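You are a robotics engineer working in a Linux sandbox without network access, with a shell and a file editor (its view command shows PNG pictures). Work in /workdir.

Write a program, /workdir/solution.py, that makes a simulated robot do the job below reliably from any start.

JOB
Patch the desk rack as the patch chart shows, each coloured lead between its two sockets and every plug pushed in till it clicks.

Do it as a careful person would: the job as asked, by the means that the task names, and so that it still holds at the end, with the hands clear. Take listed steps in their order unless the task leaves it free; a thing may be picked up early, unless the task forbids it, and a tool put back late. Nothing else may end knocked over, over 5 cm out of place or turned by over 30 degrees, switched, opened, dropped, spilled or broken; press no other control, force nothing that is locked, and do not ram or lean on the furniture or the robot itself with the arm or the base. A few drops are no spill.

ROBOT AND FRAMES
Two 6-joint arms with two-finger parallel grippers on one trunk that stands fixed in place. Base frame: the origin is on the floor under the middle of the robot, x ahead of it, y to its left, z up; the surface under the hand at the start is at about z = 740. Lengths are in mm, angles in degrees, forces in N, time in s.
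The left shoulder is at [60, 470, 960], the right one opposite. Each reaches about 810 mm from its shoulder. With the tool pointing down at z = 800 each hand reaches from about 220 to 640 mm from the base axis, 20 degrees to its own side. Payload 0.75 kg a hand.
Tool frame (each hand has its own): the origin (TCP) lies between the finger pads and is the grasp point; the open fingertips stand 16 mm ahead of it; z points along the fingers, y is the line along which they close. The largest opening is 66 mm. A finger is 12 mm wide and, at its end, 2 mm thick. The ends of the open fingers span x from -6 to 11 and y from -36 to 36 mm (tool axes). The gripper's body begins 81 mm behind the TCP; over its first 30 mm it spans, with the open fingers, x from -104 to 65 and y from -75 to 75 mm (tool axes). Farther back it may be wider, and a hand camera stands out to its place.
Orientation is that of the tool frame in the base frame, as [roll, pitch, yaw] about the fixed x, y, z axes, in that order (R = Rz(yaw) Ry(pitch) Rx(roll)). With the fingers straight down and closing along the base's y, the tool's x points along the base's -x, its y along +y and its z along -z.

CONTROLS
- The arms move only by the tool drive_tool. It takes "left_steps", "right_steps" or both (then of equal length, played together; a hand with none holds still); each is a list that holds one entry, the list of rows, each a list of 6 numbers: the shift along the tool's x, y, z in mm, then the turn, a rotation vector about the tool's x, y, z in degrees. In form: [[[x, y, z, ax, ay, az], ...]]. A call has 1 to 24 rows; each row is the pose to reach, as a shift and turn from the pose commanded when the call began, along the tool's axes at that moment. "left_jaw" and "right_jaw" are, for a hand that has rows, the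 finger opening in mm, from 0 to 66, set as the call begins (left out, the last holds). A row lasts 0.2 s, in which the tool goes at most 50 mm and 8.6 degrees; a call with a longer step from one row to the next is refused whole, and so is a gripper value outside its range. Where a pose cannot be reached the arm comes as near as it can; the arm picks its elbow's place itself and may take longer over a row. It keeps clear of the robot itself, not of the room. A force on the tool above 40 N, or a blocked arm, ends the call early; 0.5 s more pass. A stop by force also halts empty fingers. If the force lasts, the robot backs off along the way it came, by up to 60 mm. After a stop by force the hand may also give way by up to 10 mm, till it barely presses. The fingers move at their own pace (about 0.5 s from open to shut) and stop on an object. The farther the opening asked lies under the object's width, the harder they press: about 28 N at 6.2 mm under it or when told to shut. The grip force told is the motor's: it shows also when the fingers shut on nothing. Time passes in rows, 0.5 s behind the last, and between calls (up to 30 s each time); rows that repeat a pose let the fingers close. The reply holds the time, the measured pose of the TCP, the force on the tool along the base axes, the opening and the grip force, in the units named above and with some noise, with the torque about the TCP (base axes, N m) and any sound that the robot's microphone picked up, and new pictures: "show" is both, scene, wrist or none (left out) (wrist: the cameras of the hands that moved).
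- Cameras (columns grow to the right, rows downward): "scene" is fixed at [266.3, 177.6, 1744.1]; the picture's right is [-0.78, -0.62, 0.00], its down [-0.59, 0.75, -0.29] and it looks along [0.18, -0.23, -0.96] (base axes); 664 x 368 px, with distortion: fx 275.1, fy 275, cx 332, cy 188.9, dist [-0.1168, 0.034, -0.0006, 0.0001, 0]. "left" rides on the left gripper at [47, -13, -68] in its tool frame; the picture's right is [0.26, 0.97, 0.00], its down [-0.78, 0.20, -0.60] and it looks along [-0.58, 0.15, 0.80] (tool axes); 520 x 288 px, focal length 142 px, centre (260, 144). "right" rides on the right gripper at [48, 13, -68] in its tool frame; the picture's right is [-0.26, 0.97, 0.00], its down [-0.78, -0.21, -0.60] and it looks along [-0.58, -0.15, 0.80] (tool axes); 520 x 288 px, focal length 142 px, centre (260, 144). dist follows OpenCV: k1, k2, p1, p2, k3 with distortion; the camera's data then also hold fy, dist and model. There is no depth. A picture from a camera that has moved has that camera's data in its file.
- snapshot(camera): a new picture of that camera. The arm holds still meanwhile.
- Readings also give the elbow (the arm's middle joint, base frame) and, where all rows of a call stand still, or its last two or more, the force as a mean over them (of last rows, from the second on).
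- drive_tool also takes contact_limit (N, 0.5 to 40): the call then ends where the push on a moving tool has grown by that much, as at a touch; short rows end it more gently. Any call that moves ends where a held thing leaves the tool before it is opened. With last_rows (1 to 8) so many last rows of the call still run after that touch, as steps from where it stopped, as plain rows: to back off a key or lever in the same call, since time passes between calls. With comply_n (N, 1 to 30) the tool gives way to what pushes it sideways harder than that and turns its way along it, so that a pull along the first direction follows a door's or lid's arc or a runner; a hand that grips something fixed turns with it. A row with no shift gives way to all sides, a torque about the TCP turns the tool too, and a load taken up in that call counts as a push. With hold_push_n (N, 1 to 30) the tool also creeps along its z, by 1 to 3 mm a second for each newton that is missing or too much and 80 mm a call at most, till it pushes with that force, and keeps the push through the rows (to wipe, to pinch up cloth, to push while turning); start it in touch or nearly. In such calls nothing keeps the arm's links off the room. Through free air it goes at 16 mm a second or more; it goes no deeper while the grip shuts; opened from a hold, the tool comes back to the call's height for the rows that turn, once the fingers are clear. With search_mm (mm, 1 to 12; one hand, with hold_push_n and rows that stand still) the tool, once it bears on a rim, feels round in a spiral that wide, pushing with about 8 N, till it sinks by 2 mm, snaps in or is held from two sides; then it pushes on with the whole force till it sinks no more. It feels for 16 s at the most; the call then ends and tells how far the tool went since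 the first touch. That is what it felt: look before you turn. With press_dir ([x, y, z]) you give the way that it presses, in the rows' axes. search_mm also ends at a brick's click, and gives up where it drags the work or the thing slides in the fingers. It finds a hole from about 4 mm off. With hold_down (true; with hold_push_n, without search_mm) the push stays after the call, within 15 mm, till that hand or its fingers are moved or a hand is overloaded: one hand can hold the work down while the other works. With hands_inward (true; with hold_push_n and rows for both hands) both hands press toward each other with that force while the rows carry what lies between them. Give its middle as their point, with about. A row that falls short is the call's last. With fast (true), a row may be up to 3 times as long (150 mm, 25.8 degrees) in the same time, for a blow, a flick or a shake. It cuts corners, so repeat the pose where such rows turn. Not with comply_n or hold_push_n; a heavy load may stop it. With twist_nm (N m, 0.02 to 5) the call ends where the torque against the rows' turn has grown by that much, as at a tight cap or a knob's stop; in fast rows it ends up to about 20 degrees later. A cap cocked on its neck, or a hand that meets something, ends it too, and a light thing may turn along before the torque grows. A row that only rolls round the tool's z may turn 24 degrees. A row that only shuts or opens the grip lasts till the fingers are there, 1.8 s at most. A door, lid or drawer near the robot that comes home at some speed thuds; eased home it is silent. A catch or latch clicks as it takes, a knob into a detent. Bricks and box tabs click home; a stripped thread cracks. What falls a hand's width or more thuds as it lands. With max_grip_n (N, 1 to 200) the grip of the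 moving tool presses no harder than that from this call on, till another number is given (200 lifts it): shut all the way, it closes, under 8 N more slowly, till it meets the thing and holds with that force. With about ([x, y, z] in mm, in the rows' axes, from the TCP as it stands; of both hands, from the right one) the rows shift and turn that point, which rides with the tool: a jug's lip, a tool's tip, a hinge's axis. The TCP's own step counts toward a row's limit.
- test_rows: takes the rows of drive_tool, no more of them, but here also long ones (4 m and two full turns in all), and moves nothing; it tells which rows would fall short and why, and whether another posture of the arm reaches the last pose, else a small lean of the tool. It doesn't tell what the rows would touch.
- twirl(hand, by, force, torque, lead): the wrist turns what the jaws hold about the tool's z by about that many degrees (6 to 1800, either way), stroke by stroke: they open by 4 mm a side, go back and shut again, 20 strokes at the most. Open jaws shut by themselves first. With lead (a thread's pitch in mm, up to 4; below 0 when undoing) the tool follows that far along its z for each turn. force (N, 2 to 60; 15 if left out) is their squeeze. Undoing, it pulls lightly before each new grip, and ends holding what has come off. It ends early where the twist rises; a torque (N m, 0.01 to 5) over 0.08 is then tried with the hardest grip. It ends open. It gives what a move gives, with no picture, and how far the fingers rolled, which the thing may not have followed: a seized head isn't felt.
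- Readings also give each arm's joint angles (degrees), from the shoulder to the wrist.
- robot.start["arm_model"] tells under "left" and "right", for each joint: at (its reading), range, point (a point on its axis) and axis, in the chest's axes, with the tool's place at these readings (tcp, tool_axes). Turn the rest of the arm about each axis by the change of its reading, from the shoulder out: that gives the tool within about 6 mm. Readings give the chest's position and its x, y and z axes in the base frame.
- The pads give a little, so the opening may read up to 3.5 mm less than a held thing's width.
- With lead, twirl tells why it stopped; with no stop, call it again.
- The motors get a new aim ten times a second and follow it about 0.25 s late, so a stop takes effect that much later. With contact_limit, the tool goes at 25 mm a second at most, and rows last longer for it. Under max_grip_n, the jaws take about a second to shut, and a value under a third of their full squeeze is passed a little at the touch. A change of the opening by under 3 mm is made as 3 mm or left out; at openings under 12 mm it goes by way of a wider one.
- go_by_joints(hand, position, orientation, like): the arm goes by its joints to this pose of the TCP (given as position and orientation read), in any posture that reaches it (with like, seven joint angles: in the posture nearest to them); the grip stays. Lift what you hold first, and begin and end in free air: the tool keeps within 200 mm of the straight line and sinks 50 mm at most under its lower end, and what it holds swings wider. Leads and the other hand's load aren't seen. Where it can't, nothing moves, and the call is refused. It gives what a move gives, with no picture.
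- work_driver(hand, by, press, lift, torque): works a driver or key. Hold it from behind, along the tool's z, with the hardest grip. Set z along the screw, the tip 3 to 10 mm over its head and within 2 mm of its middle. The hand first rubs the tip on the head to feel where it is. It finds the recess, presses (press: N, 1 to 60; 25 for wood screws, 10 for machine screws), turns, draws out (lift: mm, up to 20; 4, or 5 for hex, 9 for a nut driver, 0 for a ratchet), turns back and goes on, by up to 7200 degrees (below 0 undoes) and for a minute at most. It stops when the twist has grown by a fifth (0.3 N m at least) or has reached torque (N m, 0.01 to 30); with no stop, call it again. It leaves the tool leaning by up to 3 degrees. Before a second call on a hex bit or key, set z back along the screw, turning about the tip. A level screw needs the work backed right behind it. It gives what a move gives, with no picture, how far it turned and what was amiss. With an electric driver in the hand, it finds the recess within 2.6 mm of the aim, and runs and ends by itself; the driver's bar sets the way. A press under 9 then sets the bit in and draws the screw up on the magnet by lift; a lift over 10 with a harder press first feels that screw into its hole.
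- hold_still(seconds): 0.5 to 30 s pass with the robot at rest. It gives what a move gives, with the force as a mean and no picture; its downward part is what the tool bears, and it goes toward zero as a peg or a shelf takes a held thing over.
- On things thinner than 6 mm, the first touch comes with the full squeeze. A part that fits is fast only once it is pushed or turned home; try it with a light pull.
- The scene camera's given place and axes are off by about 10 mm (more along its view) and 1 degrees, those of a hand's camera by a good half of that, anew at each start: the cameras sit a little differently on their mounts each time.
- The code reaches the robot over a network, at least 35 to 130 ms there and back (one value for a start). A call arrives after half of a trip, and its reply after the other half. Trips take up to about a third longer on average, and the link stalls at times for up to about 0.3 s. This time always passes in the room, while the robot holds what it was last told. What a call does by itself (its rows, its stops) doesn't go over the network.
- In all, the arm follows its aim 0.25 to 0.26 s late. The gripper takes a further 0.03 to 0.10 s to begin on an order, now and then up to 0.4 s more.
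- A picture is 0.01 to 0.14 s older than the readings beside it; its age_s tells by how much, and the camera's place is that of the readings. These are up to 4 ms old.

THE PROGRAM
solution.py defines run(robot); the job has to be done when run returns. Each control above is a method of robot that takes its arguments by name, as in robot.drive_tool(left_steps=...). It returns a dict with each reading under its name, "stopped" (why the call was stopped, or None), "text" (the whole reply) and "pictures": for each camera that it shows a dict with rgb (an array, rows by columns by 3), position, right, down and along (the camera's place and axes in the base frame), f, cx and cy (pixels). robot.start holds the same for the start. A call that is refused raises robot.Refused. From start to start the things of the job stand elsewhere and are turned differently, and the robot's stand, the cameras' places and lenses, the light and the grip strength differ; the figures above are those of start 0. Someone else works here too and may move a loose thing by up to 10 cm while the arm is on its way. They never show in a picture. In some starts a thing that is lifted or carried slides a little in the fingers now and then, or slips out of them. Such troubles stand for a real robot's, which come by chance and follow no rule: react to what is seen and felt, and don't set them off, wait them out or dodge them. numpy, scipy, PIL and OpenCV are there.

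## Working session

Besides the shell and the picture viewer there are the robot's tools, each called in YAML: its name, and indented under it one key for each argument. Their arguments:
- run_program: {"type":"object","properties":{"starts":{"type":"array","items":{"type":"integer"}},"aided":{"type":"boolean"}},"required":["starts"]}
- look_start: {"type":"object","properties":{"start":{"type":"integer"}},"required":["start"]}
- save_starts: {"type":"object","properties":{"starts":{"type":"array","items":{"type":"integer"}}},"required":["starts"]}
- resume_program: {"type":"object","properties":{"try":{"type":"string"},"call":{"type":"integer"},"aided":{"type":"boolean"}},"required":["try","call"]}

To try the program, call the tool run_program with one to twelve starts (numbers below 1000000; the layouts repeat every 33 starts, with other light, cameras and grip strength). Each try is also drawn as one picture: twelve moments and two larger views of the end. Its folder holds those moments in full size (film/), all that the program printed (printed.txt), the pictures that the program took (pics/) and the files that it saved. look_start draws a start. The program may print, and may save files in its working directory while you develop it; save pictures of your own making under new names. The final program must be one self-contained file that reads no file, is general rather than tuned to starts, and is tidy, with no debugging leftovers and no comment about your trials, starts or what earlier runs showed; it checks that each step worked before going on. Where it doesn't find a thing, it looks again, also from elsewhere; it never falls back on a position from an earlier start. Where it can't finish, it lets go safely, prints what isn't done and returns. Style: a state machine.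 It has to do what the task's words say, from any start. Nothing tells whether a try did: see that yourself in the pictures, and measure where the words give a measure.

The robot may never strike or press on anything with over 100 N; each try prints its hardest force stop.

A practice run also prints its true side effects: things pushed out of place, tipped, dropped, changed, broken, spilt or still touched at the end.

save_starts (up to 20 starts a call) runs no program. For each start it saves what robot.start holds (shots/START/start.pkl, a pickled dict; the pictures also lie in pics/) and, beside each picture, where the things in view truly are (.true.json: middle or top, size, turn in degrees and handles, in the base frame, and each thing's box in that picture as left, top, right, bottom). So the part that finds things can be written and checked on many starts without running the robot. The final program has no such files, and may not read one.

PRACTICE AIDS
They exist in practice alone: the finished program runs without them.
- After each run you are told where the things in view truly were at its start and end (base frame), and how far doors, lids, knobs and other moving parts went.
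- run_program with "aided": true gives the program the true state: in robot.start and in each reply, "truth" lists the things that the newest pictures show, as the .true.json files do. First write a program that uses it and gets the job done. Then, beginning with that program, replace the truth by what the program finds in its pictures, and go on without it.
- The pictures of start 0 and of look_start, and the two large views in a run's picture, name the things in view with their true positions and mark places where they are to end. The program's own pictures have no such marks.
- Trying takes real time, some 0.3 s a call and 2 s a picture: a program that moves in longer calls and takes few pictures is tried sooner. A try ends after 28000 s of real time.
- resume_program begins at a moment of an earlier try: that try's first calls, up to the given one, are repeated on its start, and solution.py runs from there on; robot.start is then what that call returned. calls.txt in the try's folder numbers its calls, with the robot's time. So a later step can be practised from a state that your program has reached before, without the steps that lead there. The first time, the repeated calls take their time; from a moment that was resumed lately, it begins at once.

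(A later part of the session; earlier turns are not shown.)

```bash
cd /workdir && cat src/j_grips.py src/j_cables.py
```

```text
# ---------------------------------------------------------------- grips

OPENING = 24.0
HOVER = 55.0        # of the hand over its place for a grip
GRIP_PLACES = {42.0: 0.0, 49.0: 0.15, 57.0: 0.4, 66.0: 0.6, 72.0: 1.0}     # behind the tip, with their costs
AWKWARD = 5.0       # the cost from which on a plug is better laid down and taken anew
UNFIT = 15.0        # the cost from which on a grip isn't used for pushing at all
BURIED = 3.0        # the cost of what is in the way from which on a plug is first pulled out by its cable

# Lean and turn of the hand, and their cost; a grip that costs AWKWARD or more can't push a plug in.
GRIP_STYLES = ((30, 0, 0.0), (24, 0, 0.2), (10, 0, AWKWARD), (10, 180, AWKWARD + 1))

# The pose is the tool's, in the frame of what it takes.
Grip = namedtuple("Grip", "cost obstruction arm pose behind handy")
Taking = namedtuple("Taking", "somehow handily")


def hand_points(opening):
    """Points on and between the fingers and on the gripper's body, in the tool frame."""
    fingers = [(x, share * (opening / 2 + 1.9 + 0.4 * t), 16 - t)
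               for t in (0, 8, 16, 26, 38, 50) for x in (-1.2 - 0.35 * t, 3.5 - 0.07 * t, 8.5 + 0.21 * t)
               for share in np.linspace(-1, 1, 13)]
    body = [*product((-104, -75), (-25, -8, 8, 25), (-81, -111)), *product((-20, 20), (-75, -55, 55, 75), [-81]),
            *product([65], (-30, 30), [-68])]
    return np.array(fingers + body, float)


HAND_POINTS = hand_points(OPENING)


def intrusion(points, filled, margin):
    """How far points reach into a margin round the plugs in these sockets and their stiff cable ends, or under them."""
    x, y, z = points.T
    depths = [np.min([radius - np.abs(y - SOCKETS[socket, 1]), radius + SOCKETS[socket, 2] - z, x + length], 0)
              for socket in filled for radius, length in ((6.5, 60.0), (3.0, 98.0))]
    return max(np.max(depths) + margin, 0.0) if depths else 0.0


def crowding(tool, filled):
    """The cost of a tool pose for coming close to plugs in their sockets, to the rack or to the desk."""
    points = tool(HAND_POINTS)
    x, _, z = points.T
    if np.minimum(x + 5, RACK_TOP + 5 - z).max() > 0 or z[HAND_POINTS[:, 2] < -60].min() < 10:
        return HOPELESS
    depth = intrusion(points, filled, 4.0)
    return (depth / 3) ** 2 + 20 * (depth > 5.5)


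def widest_opening(tool, filled):
    """How far the fingers can open at a pose without meeting the desk or plugs in their sockets."""
    for opening in (50, 42, 34):
        points = tool(hand_points(opening))
        if points[:, 2].min() > 1.5 and not intrusion(points, filled, 2.0):
            return opening
    return OPENING


def hovering(tool):
    """The pose above a grip from which to look at it, with the wide open fingers clear of the rack."""
    near = tool(hand_points(66))[:, 0].max() > -15
    return tool.shifted((RACK_TOP + 18 if near else HOVER) * Z)


def grip_pose(behind, lean, roll=0.0, turn=0.0):
    """The tool's pose in the frame of a plug that lies on the desk, with the open fingertips just off the desk."""
    axes = tool_axes(turn, lean, roll)
    lowest = (HAND_POINTS[HAND_POINTS[:, 2] == 16] @ axes.T)[:, 2].min()
    reach = (0.3 - PLUG_HEIGHT - lowest) / np.cos(np.radians(roll))
    contact = np.array([3.0, 0, (reach + 3.0 * np.sin(np.radians(lean))) / np.cos(np.radians(lean))])
    return Pose(-behind * X - axes @ contact, axes)


def off_desk(tool):
    """The tool's pose, raised if need be till the fingertips clear the desk."""
    return tool.shifted(max(0.3 - tool(HAND_POINTS)[:, 2].min(), 0) * Z)


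def as_held(plug, centred=False):
    """A plug's pose in the tool frame, rolled about its own axis till its y lies along the line of the jaws."""
    keep = np.array([1, not centred, 1])
    axis = unit(plug.R[:, 0] * keep)
    up = unit(np.cross(axis, -Y * np.sign(axis[0])))
    return Pose(plug.p * keep, np.stack([axis, np.cross(up, axis), up], 1))


def bite(held):
    """How far the fingertips reach past the axis of a held plug."""
    return -held.inv()([(-1.2, 0, 16), (8.5, 0, 16)])[:, 2].min()


def best_roll(arm, held, socket, filled):
    """The least cost of pushing a held plug home in a socket, and the roll about its axis that has it."""
    options = []
    for roll in -arm.side * np.array([0, -10, 10, 18, 26, 33, 40]):
        tool = in_socket(socket, HOME_DEPTH + 1, roll) @ held.inv()
        options.append((arm.posture(tool)[0] + crowding(tool, set(filled) - {socket}) + (roll / 32) ** 2, roll))
    return min(options)


def way_up(tool, held, filled):
    """The least shift along the desk after which the hand and its plug can rise freely."""
    body = (tool @ held)(-np.arange(0, 100, 5)[:, None] * X)

    def cost(shift):
        return (max(body[:, 0].max() + shift[0] + 18, 0) ** 2 / 9 + (intrusion(body + shift, filled, 10.0) / 2) ** 2
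                + crowding(tool.shifted(shift), filled) + np.hypot(shift[0], 1.5 * shift[1]) / 25)

    return min(np.array(list(product(range(0, -101, -5), (0, -8, 8, -16, 16), [0]))), key=cost)


def clutter(pictures, points, colours, own=None):
    """How surely a lead of these colours covers each point, in the picture that shows it freest.

    own gives the colour of the lead that is to be taken, and points along its part that doesn't count."""
    values = [np.full(len(points), np.nan)]
    for picture in pictures:
        uv = picture.project(picture.camera, points)
        weights = {"white": 1 - sample(picture.glare, uv)}
        if own:
            sight = unit(points - picture.camera.p)
            apart = np.linalg.norm(np.cross(own[1][:, None] - picture.camera.p, sight), axis=-1).min(0) > 9.5
            weights = {own[0]: apart, "white": apart * weights["white"]}
        value = sum(picture.paint_at(PAINT[name], uv) * weights.get(name, 1) for name in colours)
        values.append(np.where(picture.free(uv, 0), value, np.nan))
    values = np.fmin.reduce(values)
    return np.maximum(np.where(np.isnan(values), 0.0, values) - 0.3, 0).mean()


def patch(xs, half_width, z):
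    """A level grid of points."""
    return np.array(list(product(xs, np.arange(-half_width, half_width + 0.1, 1.5), [z])))


def hindrance(pictures, place, own, raised, snags):
    """A grip's cost for what lies where the fingertips go, what hangs where the fingers lean, and failed grips."""
    below = clutter(pictures, place(patch(np.arange(-8, 8.1, 2), 15, -1.5)), LEAD_COLOURS, own)
    above = clutter(pictures, place(patch(np.arange(-26, 0, 2), 18, 17)), raised, own)
    return 25 * below + 15 * above + 3.5 * sum(np.exp(-(np.linalg.norm(place.p - snag) / 11) ** 2) for snag in snags)


def grips_at(arm, thing, behind, obstruction, filled):
    """For each style, the best grip that far behind the origin of a thing."""
    for lean, turn, extra in GRIP_STYLES:
        grips = []
        for roll in (0, -7, 7, -13, 13):
            pose = grip_pose(behind, lean, roll, turn)
            in_the_way = min(obstruction + crowding(thing @ pose, filled), 2.5 * BURIED)
            cost = arm.posture(thing @ pose)[0] + (roll / 11) ** 2 + extra + GRIP_PLACES.get(behind, 0) + in_the_way
            grips.append(Grip(cost, in_the_way, arm, pose, behind, extra < AWKWARD))
        yield min(grips, key=lambda grip: grip.cost)


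def plug_grips(arm, pictures, colour, plug, filled, snags):
    """The ways for an arm to take a plug; filled gives the colours in the sockets."""
    own = colour, plug(-np.arange(0, 125, 4)[:, None] * X)
    others = [name for name in LEAD_COLOURS if name != colour]
    across = clutter(pictures, plug(patch(np.r_[-78:-65:2, -49:-28:2], 3, 6)), others)
    grips = []
    for behind in GRIP_PLACES:
        obstruction = 30 * across + hindrance(pictures, plug @ Pose(-behind * X), own, set(filled.values()), snags)
        grips += grips_at(arm, plug, behind, obstruction, filled)
    return grips


def least_costs(grips, saving=0.0):
    """The least cost among some grips, and among those of them that can push a plug in."""
    costs = [(max(grip.cost - saving, 0.2), grip.handy) for grip in grips]
    return Taking(min(cost for cost, _ in costs), min(cost for cost, handy in costs if handy))


def cable_grip(arm, picture, colour, plug, filled, snags):
    """The tool's pose for taking a plug's cable at a free place, or None."""
    points = trace_cable([picture], colour, plug, 17)
    shows = paint_seen([picture], colour, points)
    best = HOPELESS / 4, None
    for k in range(2, len(points) - 2):
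        place = on_desk(points[k], bearing(points[k - 1] - points[k + 1]))
        if shows[k - 1:k + 2].mean() > 0.7 and place.p[0] > DESK_FRONT + 55:
            obstruction = hindrance([picture], place, (colour, points), set(filled.values()), snags)
            for grip in grips_at(arm, place, 0.0, obstruction, filled):
                cost = 0.3 * grip.cost + grip.obstruction + k / 8
                best = min(best, (cost, place @ grip.pose), key=lambda entry: entry[0])
    return best[1]


def way_out(arm, picture, tool, colour, plug, filled):
    """The pull on a cable after which its plug, trailing behind, lies freest."""
    middle = plug(-50 * X)
    distance = np.linalg.norm(tool.p - middle)
    others = [name for name in LEAD_COLOURS if name != colour]

    def cost(pull):
        end = tool.p + pull
        axis = unit(middle - end) * [1, 1, 0]
        after = on_desk(end + (distance + 50) * axis, bearing(axis))
        way = np.linspace(tool.p, end, 10)[:, None] * [1, 1, 0] + patch([0], 12, 5)
        return (arm.posture(tool.shifted(pull))[0] / 3 + crowding(tool.shifted(pull), filled)
                + sum(3 * exp(-((after(-55 * X)[1] - SOCKETS[s, 1]) / 30) ** 2) for s in filled)
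                + 25 * clutter([picture], after(patch(np.arange(-85, 0, 4), 12, 0)), others)
                + 25 * clutter([picture], way.reshape(-1, 3), others)
                + max(DESK_FRONT + 25 - end[0], 0) / 5 + max(after.p[0] - plug.p[0] + 45, 0) / 10
                + 1 - unit(pull) @ unit(tool.p - middle))

    return min((length * heading(yaw) for length in (50, 70, 90) for yaw in range(90, 271, 15)), key=cost)


# ---------------------------------------------------------------- cables

Lead = namedtuple("Lead", "colour first second")       # one that lies on the desk, with the poses of its plugs


def loop_of(lead):
    """About where a lead's loop lies."""
    return (lead.first(-200 * X) + lead.second(-200 * X)) / 2


def close_pairs(loose, colours):
    """The pairs of wholly loose leads, at least one of these colours, whose loops lie close together."""
    plugs = defaultdict(list)
    for colour, plug in loose:
        plugs[colour].append(plug)
    leads = [Lead(colour, *plugs[colour]) for colour in plugs if len(plugs[colour]) == 2]
    return [(a, b) for a, b in combinations(leads, 2)
            if {a.colour, b.colour} & colours and np.linalg.norm(loop_of(a) - loop_of(b)) < 250]


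def paint_seen(pictures, colour, points):
    """How surely each point has a colour, in the first of some pictures that has it in view."""
    values = np.full(points.shape[:-1], np.nan)
    for picture in pictures:
        unseen = np.isnan(values)
        if unseen.any():
            uv = picture.project(picture.camera, points[unseen])
            values[unseen] = np.where(picture.free(uv, 0), sample(picture.paints[PAINT[colour]], uv), np.nan)
    return np.nan_to_num(values, nan=0.3)


def trace_cable(pictures, colour, plug, steps, goal=None):
    """Points 8 mm apart along the cable that leaves a plug on the desk; if a goal is given, they lead there."""
    bends = np.radians([-22, -13, -6, 0, 6, 13, 22])
    paths = plug([[(-86.0, y, 0)] for y in (-6, -3, 0, 3, 6)]) * [1, 1, 0] + 3 * Z
    angles, scores = np.full(5, np.radians(yaw_of(plug) + 180)), -0.3 * np.abs(np.arange(-2, 3))
    for left in range(steps, 0, -1):
        angles = (angles[:, None] + bends).ravel()
        along = np.stack([np.cos(angles), np.sin(angles), 0 * angles], 1)
        paths = np.repeat(paths, len(bends), 0)
        ends = paths[:, -1] + 8 * along
        paths = np.concatenate([paths, ends[:, None]], 1)
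        across = ends + np.multiply.outer([-1.5, 0, 1.5], np.cross(Z, along))
        scores = (scores[:, None] - 2.5 * bends ** 2).ravel() + paint_seen(pictures, colour, across).mean(0)
        if goal is not None:
            scores -= np.maximum(np.linalg.norm(ends - goal, axis=1) / 8 - left, 0)
        order = np.argsort(-scores)
        _, distinct = np.unique(np.rint(np.c_[ends[order, :2] / 1.5, 10 * angles[order]]), axis=0, return_index=True)
        keep = order[np.sort(distinct)[:400]]
        paths, angles, scores = paths[keep], angles[keep], scores[keep]
    return paths[0]


def trace_lead(pictures, colour, first, second):
    """A line along a lead from plug to plug, with a straight piece from each plug to the rack."""
    lines = []
    for start, stop, order in ((first, second, 1), (second, first, -1)):
        line = trace_cable(pictures, colour, start, 50, stop(-70 * X))
        lines.append(line[:np.linalg.norm(line - stop(-88 * X), axis=1).argmin() + 1][::order])
    line = max(lines, key=lambda line: paint_seen(pictures, colour, line).sum())
    barrels = np.array([plug(-55 * X) for plug in (first, second)])
    return np.vstack([barrels[0] * Y, barrels[0], line, barrels[1], barrels[1] * Y])


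def crossings(first, second):
    """Where two lines cross, seen from above: for each crossing, the number of points along either line."""
    a, b, offset = np.diff(first, axis=0)[:, None], np.diff(second, axis=0), second[:-1] - first[:-1, None]
    shares = np.stack([np.cross(offset, b)[..., 2], np.cross(offset, a)[..., 2]], -1) / (np.cross(a, b)[..., 2:] + 1e-9)
    inside = ((shares >= 0) & (shares < 1)).all(-1)
    return np.argwhere(inside) + shares[inside]


def unbroken(pictures, colour, line, place):
    """How surely a lead shows all the way past a place on its line."""
    lengths = np.r_[0, np.linalg.norm(np.diff(line, axis=0), axis=1).cumsum()]
    stops = np.interp(place, np.arange(len(line)), lengths) + np.linspace(-8, 8, 17)
    points = np.stack([np.interp(stops, lengths, row) for row in line.T], 1)
    across = np.cross(Z, unit(points[-1] - points[0]))
    return paint_seen(pictures, colour, points + np.linspace(-2, 2, 5)[:, None, None] * across).max(0).min()


# ---------------------------------------------------------------- how the leads are wound round each other
# For each other lead a plug has a mark, a whole number: along a cable, the mark is mirrored in that of each cable
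# it passes under. The spread of the four marks of two leads is their winding, however their slack lies.

APART, CROSSED = 1, 2       # windings; with a higher one two leads are hooked into each other

# A plug: its lead's colour, the middle and half the extent of its barrel along the rack, each arm's costs of
# taking it, its socket once it is in one, its marks, and the leads that were carried across it, its own included.
End = namedtuple("End", "colour y half taking socket marks under", defaults=(None, None, frozenset()))


def read_marks(pictures, leads):
    """The marks that the plugs of two leads have for the other lead."""
    lines = [trace_lead(pictures, *lead) for lead in leads]
    places = crossings(*lines)
    shows = [[unbroken(pictures, leads[k].colour, lines[k], place[k]) for k in (0, 1)] for place in places]
    votes = np.array([first - second for first, second in shows] + [0.0])
    lower = (np.where(np.abs(votes) > 0.4, votes, max(votes, key=abs))[:-1] > 0).astype(int)
    for k, line in enumerate(lines):
        # A plug is lifted on its way to the rack, so it goes over whatever lies there.
        lower[(places[:, k] < 1) | (places[:, k] > len(line) - 2)] = 1 - k

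    def piece(k, place):
        return k * (np.sum(lower == 0) + 1) + np.sum(places[lower == k, k] < place)

    rules = np.eye(len(places) + 2)
    for place, k in zip(places, lower):
        before = piece(k, place[k])
        rules[before + 1, before] += 1
        rules[before + 1, piece(1 - k, place[1 - k])] -= 2
    marks = np.linalg.inv(rules)[:, piece(1, 0)] * np.linalg.det(rules)
    return [[round(marks[piece(k, place)]) for place in (0, np.inf)] for k in (0, 1)]


def winding(ends, first, second):
    marks = [end.marks[second if end.colour == first else first] for end in ends if end.colour in (first, second)]
    return max(marks) - min(marks)


def passed(ends, k, y):
    """The plugs that plug k passes on its way to y, in their order."""
    return sorted((j for j, end in enumerate(ends) if (end.y - ends[k].y) * (end.y - y) < 0),
                  key=lambda j: abs(ends[j].y - ends[k].y))


def exchanged(ends, upper, lower):
    """The plugs after one of them has gone across another."""
    over, under = ends[upper], ends[lower]
    if over.colour == under.colour:
        marks = {colour: 2 * over.marks[colour] - mark for colour, mark in under.marks.items()}
    else:
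        marks = {**under.marks, over.colour: 2 * over.marks[under.colour] - under.marks[over.colour]}
    return [*ends[:lower], under._replace(marks=marks), *ends[lower + 1:]]


def moved(ends, k, end, carried):
    """The plugs after plug k has come to lie as end does.

    Carried, it goes over the others. If it has slid there, it undoes a crossing where it can, and else
    goes over loose plugs and under those in sockets."""
    for j in passed(ends, k, end.y):
        after = exchanged(ends, k, j)
        if not carried:
            options = [after, exchanged(ends, j, k)][::1 if ends[j].socket is None else -1]
            after = min(options, key=lambda option: sum(winding(option, end.colour, name) for name in ends[k].marks))
        elif len({mate.marks.get(ends[j].colour) for mate in ends if mate.colour == end.colour}) == 1:
            after[j] = after[j]._replace(under=after[j].under | {end.colour})
        ends = after
    return [*ends[:k], end._replace(marks=ends[k].marks, under=ends[k].under), *ends[k + 1:]]


def separate_leads(colours):
    """The plugs of leads that lie side by side, out of the way."""
    return [End(colour, 1000.0 + 10 * rank + plug, 0.0, None, None,
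                {other: int(colour < other) for other in colours if other != colour})
            for rank, colour in enumerate(colours) for plug in range(2)]


def followed(ends, seen):
    """The plugs as they are seen now, with the marks that they have come by; those that aren't seen come last."""
    distance = [[(new.y - old.y) ** 2 + 1e9 * (new.colour != old.colour) for old in ends] for new in seen]
    order = list(linear_sum_assignment(np.reshape(distance, (-1, len(ends))))[1])
    ends = [ends[k] for k in order] + [end._replace(socket=None) for k, end in enumerate(ends) if k not in order]
    for k in sorted(range(len(seen)), key=lambda k: -abs(seen[k].y - ends[k].y)):
        ends = moved(ends, k, seen[k], False)
    return ends


def stirred(before, after):
    """The leads that have a plug far from where any of theirs was before."""
    return {new.colour for new in after if all(abs(new.y - old.y) > 40 for old in before if old.colour == new.colour)}
```

```bash
cd /workdir && cat > pm.py <<'E'
import sys,glob,cv2,numpy as np
d=sys.argv[1]; ns=sys.argv[2].split(','); cols=int(sys.argv[3]); s=float(sys.argv[4])
ims=[]
for n in ns:
    f=glob.glob(f'runs/{d}/pics/{int(n):03d}_*.png')[0]
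    im=cv2.resize(cv2.imread(f),None,fx=s,fy=s,interpolation=cv2.INTER_CUBIC)
    if len(sys.argv)>5:
        c=eval(sys.argv[5]); im=im[int(c[1]*s):int(c[3]*s),int(c[0]*s):int(c[2]*s)].copy()
    t=f.split('/')[-1][:-4]
    cv2.putText(im,t,(4,14),0,.5,(0,0,0),3);cv2.putText(im,t,(4,14),0,.5,(255,255,255),1); ims.append(im)
while len(ims)%cols: ims.append(0*ims[0])
cv2.imwrite('tmp/m.png',np.vstack([np.hstack(ims[i:i+cols]) for i in range(0,len(ims),cols)]))
E
python pm.py 026_start512 135,163,187,214,239,256,281,292,293,296,297,299,300,302,303,306,307,309 3 1.0 "(60,0,520,230)"
```

```text
(no output)
```

View /workdir/tmp/m.png

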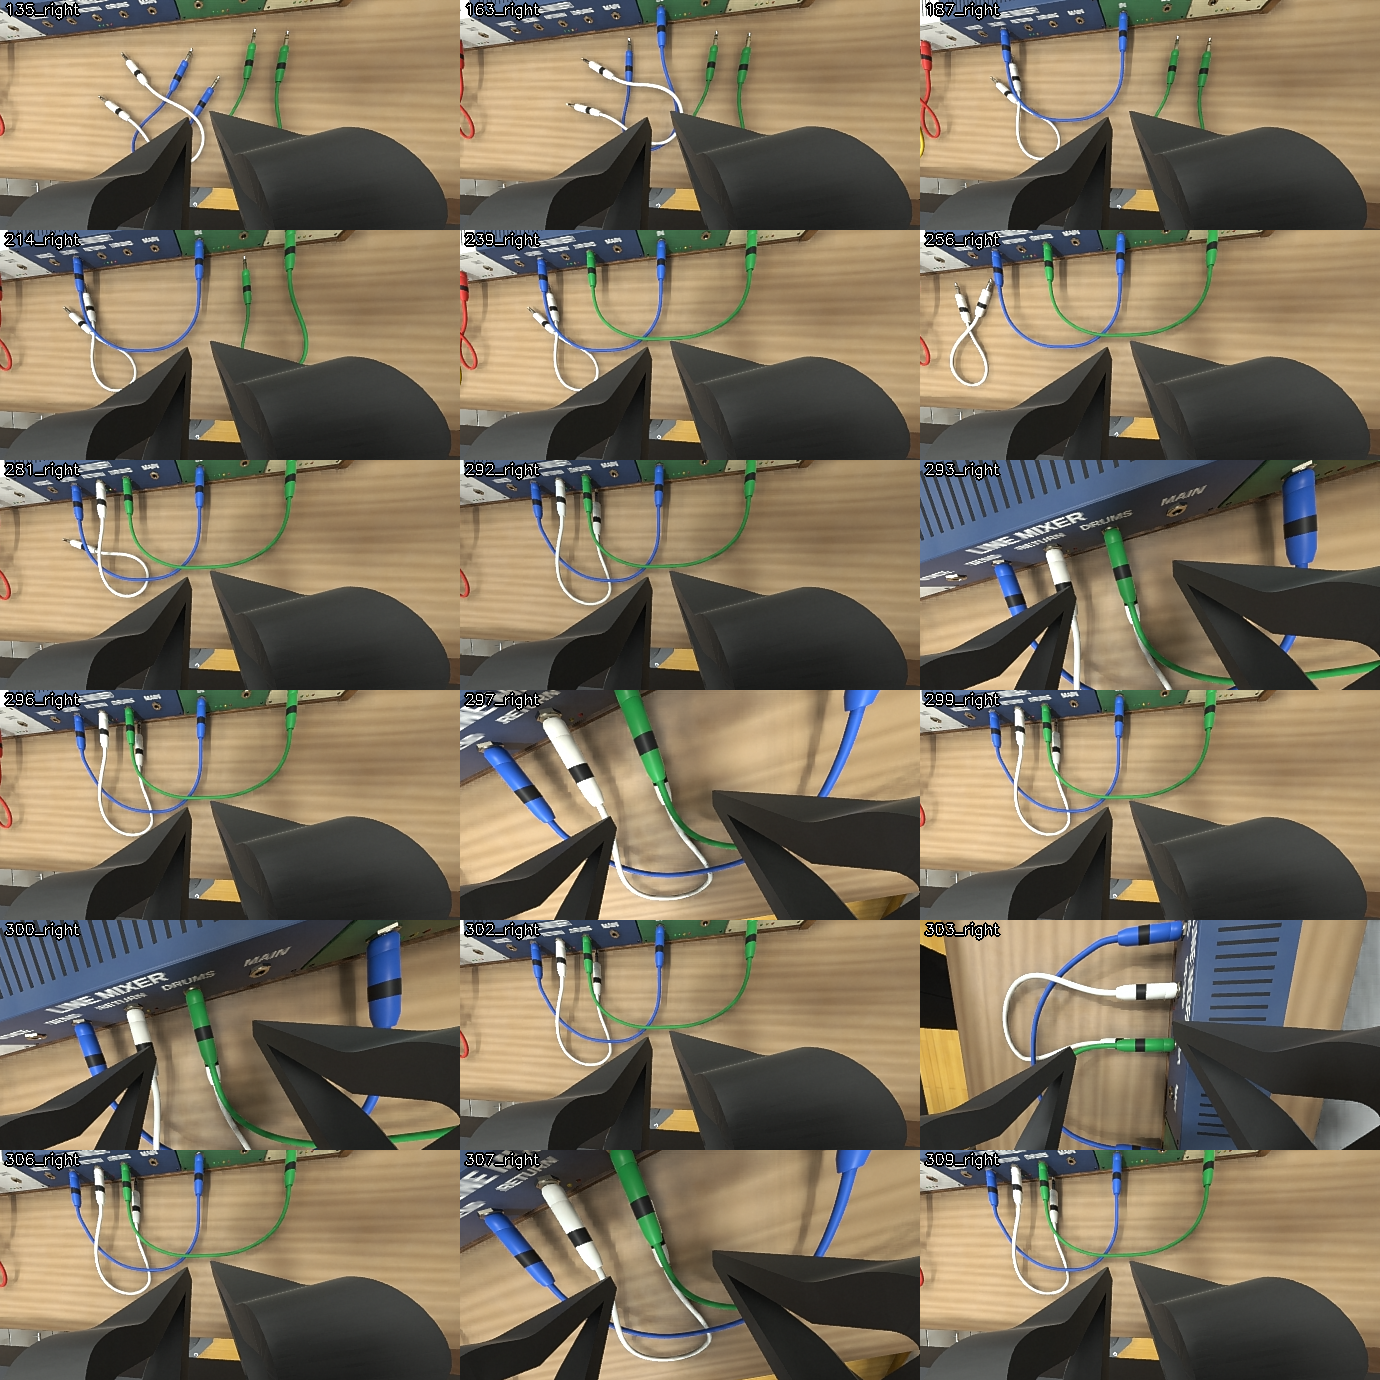

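```bash
cd /workdir && python pm.py 026_start512 282,284,311,312,314,316,318,319,320,327,331,333,335,337,340,341,342,349,350,352,356,358,359,368 3 0.95 "(60,0,520,200)"
```

```text
(no output)
```

View /workdir/tmp/m.png

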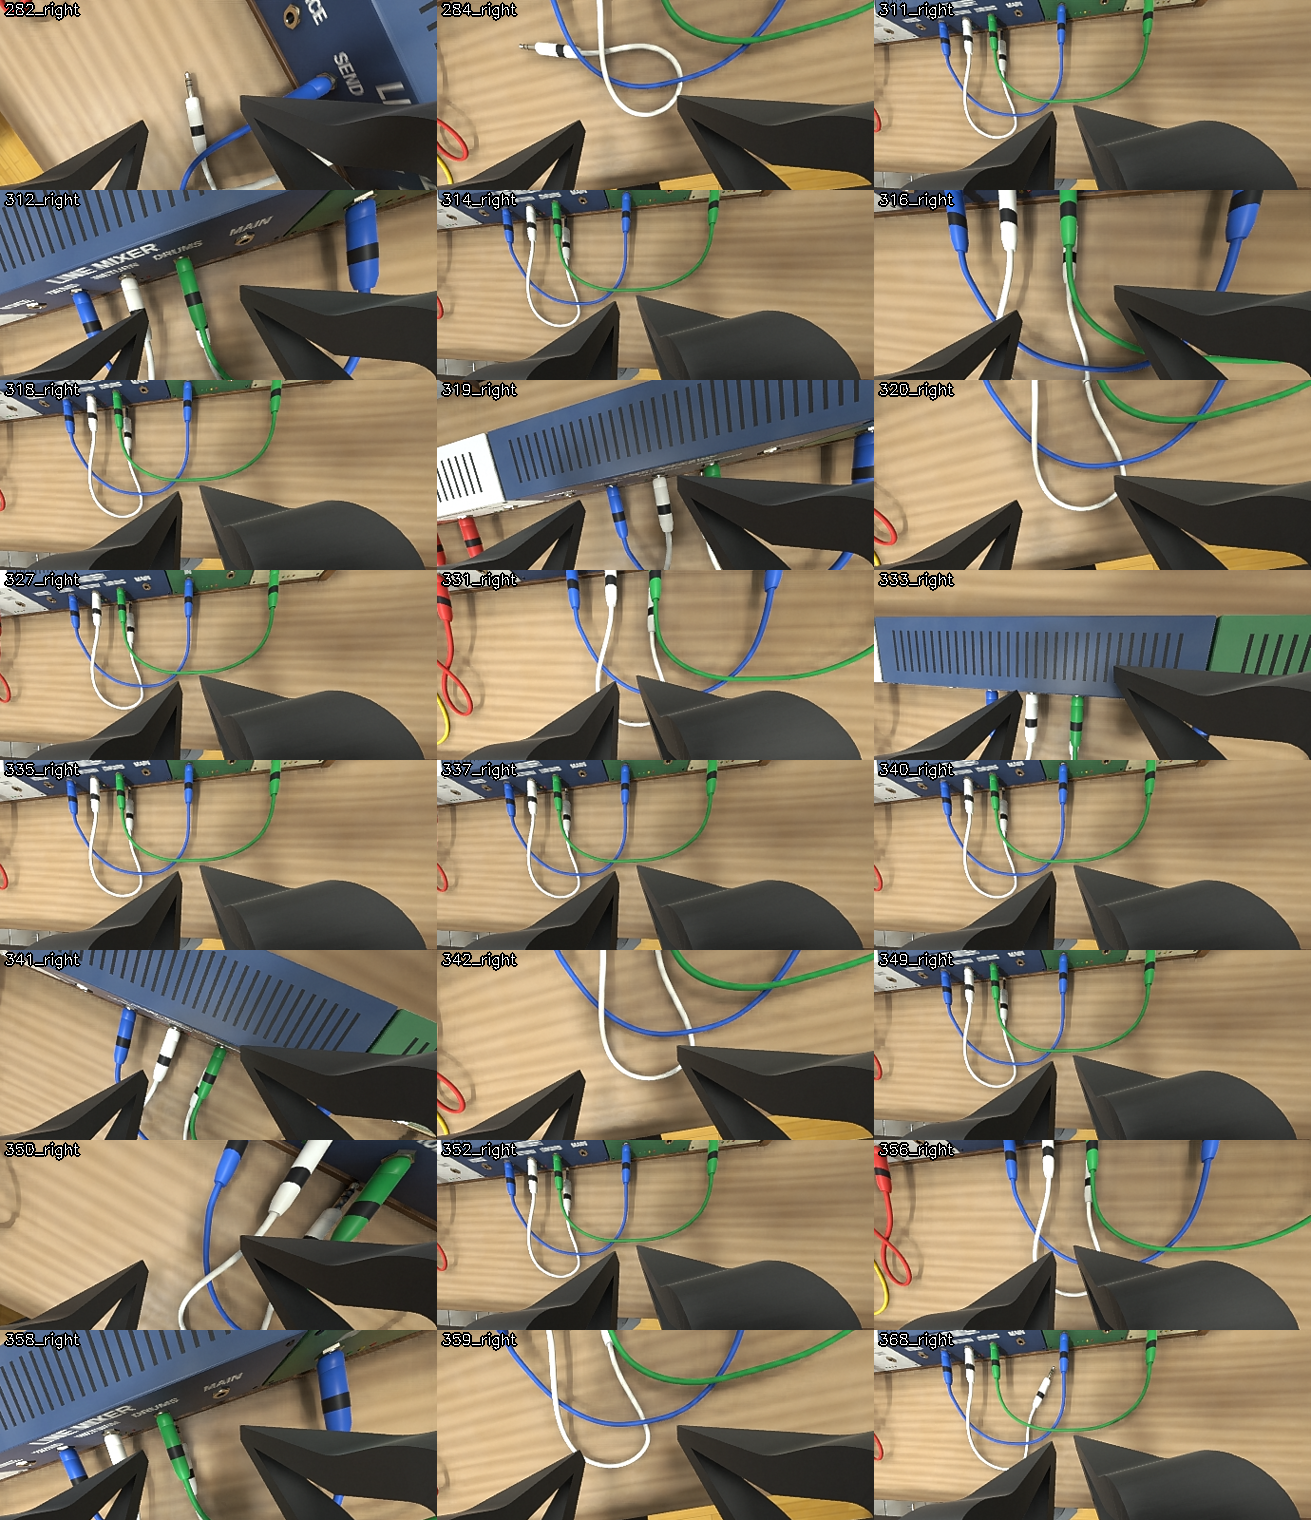

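```bash
cd /workdir && cat src/k_plan.py
```

```text
# ---------------------------------------------------------------- the order of work

def find_loose(pictures, colour, count, phantoms):
    """The likeliest plugs of a colour in some pictures; one that points away or has led nowhere is less likely."""
    found = []
    for picture in pictures:
        for likeness, plug in find_plugs(picture, colour):
            doubt = 0.08 * max(-plug.R[0, 0], 0) + 0.2 * sum(same_place(plug, other) for other in phantoms)
            found.append((likeness - doubt, level(plug)))
    plugs = []
    for likeness, plug in sorted(found, key=lambda entry: -entry[0]):
        if likeness > 0.4 and not any(overlap(plug, other) for other in plugs):
            plugs.append(plug)
    return plugs[:count]


def overlap(plug, other):
    middle = other.inv()(plug(-52 * X)) + 52 * X
    return abs(middle[0]) < 32 and abs(middle[1]) < 10


def same_place(plug, other):
    return np.linalg.norm(plug.p - other.p) < 15 and plug.R[:, 0] @ other.R[:, 0] > 0.9


def lying_at(y, x=-50.0, yaw=0.0):
    """A plug on the desk with its tip at x and the middle of its barrel at y."""
    return on_desk([x, y + 55 * heading(yaw)[1]], yaw)


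def springing(ends, k, y):
    """The heading to which its cable turns plug k if that lies at y: a lead is a springy hairpin."""
    for j, mate in enumerate(ends):
        if j != k and mate.colour == ends[k].colour:
            opening = y - mate.y - copysign(HAIRPIN, ends[k].y - mate.y)
            return min(max(opening * (0.2 if mate.socket is None else 0.42), -58), 58)
    return 0.0


def free_spot(arm, pictures, colour, plug, held, y, yaw, filled):
    """The tool's pose for laying a held plug on a clear part of the desk, about at y and with that heading, or None."""
    own = colour, plug(-np.arange(0, 160, 5)[:, None] * X)
    best = HOPELESS, None
    for x, aside, turn in product((-30, -48, -70, -95), (0, -10, 10, -25, 25), (0, -15, 15, -45, 45, -80, 80)):
        spot = lying_at(y + aside, x - abs(yaw) / 3, yaw + turn)
        cost = abs(x + 30) / 60 + abs(aside) / 20 + abs(turn) / 30
        if cost < best[0]:
            cost += 25 * clutter(pictures, spot(patch(np.arange(-80, 1, 8), 18, -1.5)), LEAD_COLOURS, own)
            cost += sum(4 * np.exp(-((y + aside - SOCKETS[s, 1]) / 27) ** 2) for s in filled)
        for roll in (0, -10, 10, -20, 20) if cost < best[0] else ():
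            tool = off_desk(spot @ Pose(0 * Z, rot(roll * X)) @ held.inv())
            best = min(best, (cost + arm.posture(tool)[0] + crowding(tool, filled) + (roll / 25) ** 2, tool),
                       key=lambda entry: entry[0])
    return best[1]


def best_grip(arms, pictures, colour, plug, socket, spot, filled, snags):
    """The best grip on a plug that is to go into a socket or, if a spot is given, to be parked there."""
    best = np.inf, None
    for grip in sorted((grip for arm in arms for grip in plug_grips(arm, pictures, colour, plug, filled, snags)),
                       key=lambda grip: grip.cost):
        if grip.cost >= best[0]:
            break
        if spot is not None:
            onward = min(0.5 * grip.arm.posture(lying_at(spot) @ grip.pose)[0], 2 * AWKWARD)
        elif grip.handy:
            onward = min(best_roll(grip.arm, as_held(grip.pose.inv()), socket, filled)[0], UNFIT)
        else:
            onward = UNFIT
        best = min(best, (grip.cost + onward, grip), key=lambda entry: entry[0])
    return best[1] if best[0] < HOPELESS else None


# Moves (each a plug, its socket and its parking spot), their cost, how the plugs lie then, and the leads they patch.
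Way = namedtuple("Way", "moves cost ends leads")


class Planner:
    """Finds the order in which no plug comes to lie under another and no lead is hooked round another.

    It goes lead by lead and reckons along the rack alone. A plug that lies in front of a socket that is
    needed goes first, into a socket of its own or to a parking spot."""

    SLIPPING, TWIST, PARKING, TANGLE, HOOK = 0.5, 0.8, 1.2, 3.0, 20.0

    def __init__(self, arms, chart):
        self.arms, self.chart = arms, chart
        self.span = {colour: np.ptp([SOCKETS[s, 1] for s in chart if chart[s] == colour]) for colour in chart.values()}
        self.parked = defaultdict(list)     # where each lead's plugs were laid down
        self.wanted = []                    # the sockets that are still to be filled
        self.lead = None                    # the one that is being worked on

    @lru_cache(None)
    def taking(self, y, yaw):
        """Each arm's cost of taking a plug that is going to lie so, less what the choice of grip then saves."""
        plug = lying_at(y, -45 - abs(yaw) / 2, yaw)
        return [least_costs(grips_at(arm, plug, 49.0, 0.0, {}), 1.5) for arm in self.arms]

    @lru_cache(None)
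    def pushing(self, socket, neighbours):
        """Each arm's cost of pushing a plug into a socket whose neighbours are filled."""
        holds = [(as_held(grip_pose(behind, 30).inv()), GRIP_PLACES[behind]) for behind in (49.0, 66.0)]
        return [min(best_roll(arm, held, socket, neighbours)[0] + cost for held, cost in holds) for arm in self.arms]

    def open_sockets(self, ends, colour):
        return [s for s in self.wanted if self.chart[s] == colour and all(end.socket != s for end in ends)]

    @staticmethod
    def covering(end, ends, lanes=()):
        """The cost of taking a loose plug, for plugs that are over it or close beside it, or will be in some lanes."""
        cost = 0.0
        for y in [other.y for other in ends if other.socket is not None] + list(lanes):
            cost += 25 * exp(-(max(abs(end.y - y) - 0.2 * end.half, 0) / 24) ** 2)
        for other in ends:
            if other.socket is None and other is not end:
                cost += 3 * exp(-(max(abs(end.y - other.y) - 0.5 * (end.half + other.half), 0) / 18) ** 2)
        return cost

    def best(self, ways, count, lanes=(), colour=None):
        """The ways that promise most, no two with a like outcome, if a lead of this colour is to fill these lanes."""
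        def outlook(way):
            return way.cost + sum(self.covering(end, way.ends, () if end.colour == colour else lanes)
                                  for end in way.ends if end.socket is None)

        outcomes = {}
        for way in sorted(ways, key=outlook):
            outcomes.setdefault(frozenset((end.colour, round(end.y / 45 + 0.2)) for end in way.ends), way)
        return list(outcomes.values())[:count]

    def lying(self, ends, k, y):
        """Plug k as it would lie loose at y."""
        yaw = springing(ends, k, y)
        taking = self.taking(round(y / 20) * 20, round(yaw / 11) * 11)
        return ends[k]._replace(y=y, half=27 * abs(heading(yaw)[1]), taking=taking)

    def crossing(self, ends, k, after):
        """The cost of carrying plug k to where it is afterwards, for the leads that it crosses or is hooked into."""
        end, there = ends[k], after[k]
        crossed = Counter(ends[j].colour for j in passed(ends, k, there.y))
        lead = [mate for mate in after if mate.colour == end.colour]
        may_slip = all(mate.socket is not None for mate in lead)
        cost = crossed[end.colour] * (self.TANGLE if self.span[end.colour] > CABLE_LENGTH / 2 else self.TWIST)
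        for colour in end.marks:
            before = winding(ends, end.colour, colour)
            now = winding(after, end.colour, colour) if crossed else before
            cost += 2 * self.HOOK * (max(now, CROSSED) - max(before, CROSSED))
            if before > CROSSED:
                cost += (now > CROSSED) * (abs(there.y - end.y) / 25 + 6 * (there.socket is not None))
                cost += self.HOOK * crossed[end.colour]
            if crossed[colour] and now >= before:
                loose = sum(other.socket is None for other in ends if other.colour == colour)
                cost += loose * (self.TANGLE if there.socket is None else self.TWIST)
                if any(colour in mate.under for mate in lead):
                    # Only a lead that ends up tighter than the one above it draws itself out from under that.
                    tighter = self.span[end.colour] > max(self.span[colour], CABLE_LENGTH / 2)
                    twisted = any(colour in other.under for other in ends if other.colour == colour)
                    slips = may_slip and tighter and crossed[colour] == 1 and not loose
                    cost += self.SLIPPING + 0.6 * self.HOOK * twisted if slips else self.HOOK
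                    may_slip = False
        return cost

    def shift(self, ends, k, y, socket=None):
        """What it costs to carry plug k to y, apart from the arm's strain, and how the plugs lie then."""
        end = ends[k]
        after = moved(ends, k, self.lying(ends, k, y) if socket is None else end._replace(y=y, socket=socket), True)
        cost = self.covering(end, ends) + self.crossing(ends, k, after)
        for j, mate in enumerate(ends):
            if j != k and mate.colour == end.colour:
                far = abs(y - mate.y)
                if mate.socket is None and far > 30:
                    kept = min(max(far, 60), 178) if socket is not None else min(far, 270)
                    trails = y + copysign(kept, mate.y - y)
                    drawn = max(far - kept, 0) / 60
                    cost += drawn ** 2 + min(drawn, 0.5) * self.covering(mate, ends)
                    cost += self.HOOK * bool(passed(after, j, trails))
                    cost += (j in passed(ends, k, y)) * (socket is not None) * far / 100
                    if abs(kept - far) > 5 or kept > (100 if socket is None else 75):
                        after = moved(after, j, self.lying(after, j, trails), False)
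                elif mate.socket is not None and socket is None:
                    cost += (max(far - 125, 0) / 12) ** 2 + (max(55 - far, 0) / 10) ** 2
        return cost, after

    def parkings(self, way, k, spots):
        """A way goes on with plug k being parked at one of some spots; its partner goes ahead if it is in the way."""
        end = way.ends[k]
        used = self.parked[end.colour]
        socket = next(s for s in self.chart if self.chart[s] == end.colour and all(e.socket != s for e in way.ends))
        for y in spots:
            cost, ends, steps = way.cost, way.ends, [(k, socket, y)]
            side = copysign(1, y - end.y)
            for j, other in enumerate(ends):
                if j != k and other.colour == end.colour and other.socket is None:
                    if 0 < side * (other.y - end.y) < side * (y - end.y) + 36:
                        steps.insert(0, (j, socket, y + HAIRPIN * side))
            if abs(steps[0][2]) < SEAMS[0] + 70:
                for j, _, spot in steps:
                    extra, after = self.shift(ends, j, spot)
                    cost += self.PARKING + abs(spot - ends[j].y) / 300 + extra
                    cost += max(len(used) - 2, 0) ** 2 / 2 + sum(2.5 * exp(-((spot - old) / 25) ** 2) for old in used)
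                    cost += min(a.somehow + 0.5 * b.somehow for a, b in zip(ends[j].taking, after[j].taking))
                    cost += sum(4 * exp(-((other.y - spot) / 42) ** 2) + 20 * exp(-((other.y - spot) / 20) ** 2)
                                for other in after if other.socket is None and other.colour != end.colour)
                    ends = after
                yield Way(way.moves + steps, cost, ends, way.leads)

    def clearings(self, way, lanes, plugs, colour, may_seat):
        """A way goes on with some of these plugs being taken out of the lanes that a lead needs."""
        ways = [way]
        for j in plugs:
            for way in list(ways):
                other = way.ends[j]
                if other.socket is None and min(abs(other.y - lane) for lane in lanes) - other.half < 44:
                    spots = [lane + step for lane in lanes for step in (-122, -55, 55, 122)]
                    ways += self.parkings(way, j, [y for y in spots if 14 < abs(y - other.y) < 270
                                                   and min(abs(y - lane) for lane in lanes) > 50])
                    for socket in self.open_sockets(way.ends, other.colour) if may_seat else ():
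                        ways += self.seatings(way, j, socket)
            ways = self.best(ways, 5, lanes, colour)
        return ways

    def seatings(self, way, k, socket):
        """A way goes on with plug k being put into a socket; if no arm can do that well, it is moved a little first."""
        lane, end = float(SOCKETS[socket, 1]), way.ends[k]
        pushing = self.pushing(socket, tuple(sorted(
            other.socket for other in way.ends if other.socket is not None and abs(other.socket - socket) == 1)))

        def strain(plug):
            return min(a.handily + b for a, b in zip(plug.taking, pushing))

        ways = self.clearings(way, [lane], [j for j in range(len(way.ends)) if j != k], None, False)
        if strain(end) > min(pushing) + AWKWARD:
            ways += sorted(self.parkings(way, k, end.y + np.arange(-180, 181, 20)),
                           key=lambda parked: parked.cost + strain(parked.ends[k]))[:4]
        for moves, cost, ends, leads in ways:
            extra, after = self.shift(ends, k, lane, socket)
            yield Way(moves + [(k, socket, None)], cost + extra + min(strain(ends[k]), HOPELESS / 2), after, leads)

    def completions(self, way, colour):
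        """A way goes on with the plugs of one lead being put into their sockets."""
        lanes = [float(SOCKETS[s, 1]) for s in self.open_sockets(way.ends, colour)]
        own = [k for k, end in enumerate(way.ends) if end.colour == colour and end.socket is None]
        if not lanes or not own:
            return [way]
        way = way._replace(cost=way.cost + 0.6 * (not way.leads and colour != self.lead), leads=way.leads + [colour])
        ways = self.clearings(way, lanes, [j for j in range(len(way.ends)) if j not in own], colour, True)
        for _ in range(min(len(own), len(lanes))):
            ways = self.best([longer for way in ways for k in own if way.ends[k].socket is None
                              for socket in self.open_sockets(way.ends, colour)
                              for longer in self.seatings(way, k, socket)], 8)
        return ways

    def unwindings(self, way, pair):
        """A way goes on with a plug of two wound leads being carried back across the other, room being made first."""
        plugs = sorted((k for k, end in enumerate(way.ends) if end.colour in pair), key=lambda k: way.ends[k].y)
        before = winding(way.ends, *pair)
        roomy, longer = [way], []
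        for k in plugs:
            if way.ends[k].socket is None:
                roomy += [wider for narrow in roomy if len(narrow.moves) < len(way.moves) + 2
                          for wider in self.parkings(narrow, k, [way.ends[k].y + step for step in (-60, 60)])]
        plugs = plugs if before > CROSSED else plugs[1:3]
        for wide, (k, j) in product(roomy, [*zip(plugs, plugs[1:]), *zip(plugs[1:], plugs)]):
            end, other = wide.ends[k], wide.ends[j]
            if end.socket is None and end.colour != other.colour:
                longer += self.parkings(wide, k, [other.y + copysign(gap, other.y - end.y) for gap in (36, 55)])
        return [way for way in longer if winding(way.ends, *pair) < before]

    def whole(self, way):
        """The best way on till all leads are patched."""
        colours = sorted({self.chart[s] for s in self.wanted})
        plans = {frozenset(): [way]}
        for _ in colours:
            longer = defaultdict(list)
            for (done, ways), colour in product(plans.items(), colours):
                for way in ways if colour not in done else ():
                    longer[done | {colour}] += self.completions(way, colour)
            plans = {done: self.best(ways, 4) for done, ways in longer.items()}
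        return plans[frozenset(colours)][0]

    def plan(self, ends, wanted):
        """The best way to fill the wanted sockets; it may begin by unwinding two leads."""
        self.wanted = wanted
        openings = [Way([], 0.0, ends, [])]
        for pair in combinations(sorted({end.colour for end in ends}), 2):
            ways = openings[:1]
            while ways and winding(ways[0].ends, *pair) > APART and sum(
                    end.colour in pair and end.socket is None for end in ends) > 2:
                ways = self.best([longer for way in ways for longer in self.unwindings(way, pair)], 3)
                openings += ways[:2]
        return min(map(self.whole, openings), key=lambda way: way.cost)

    def first_step(self, ends, wanted):
        """The plug to be moved first, its socket and, if it is only to be parked, its spot; None if there is none."""
        way = self.plan(ends, wanted)
        if not way.moves:
            return None
        self.lead = way.leads[0]
        return way.moves[0]
```

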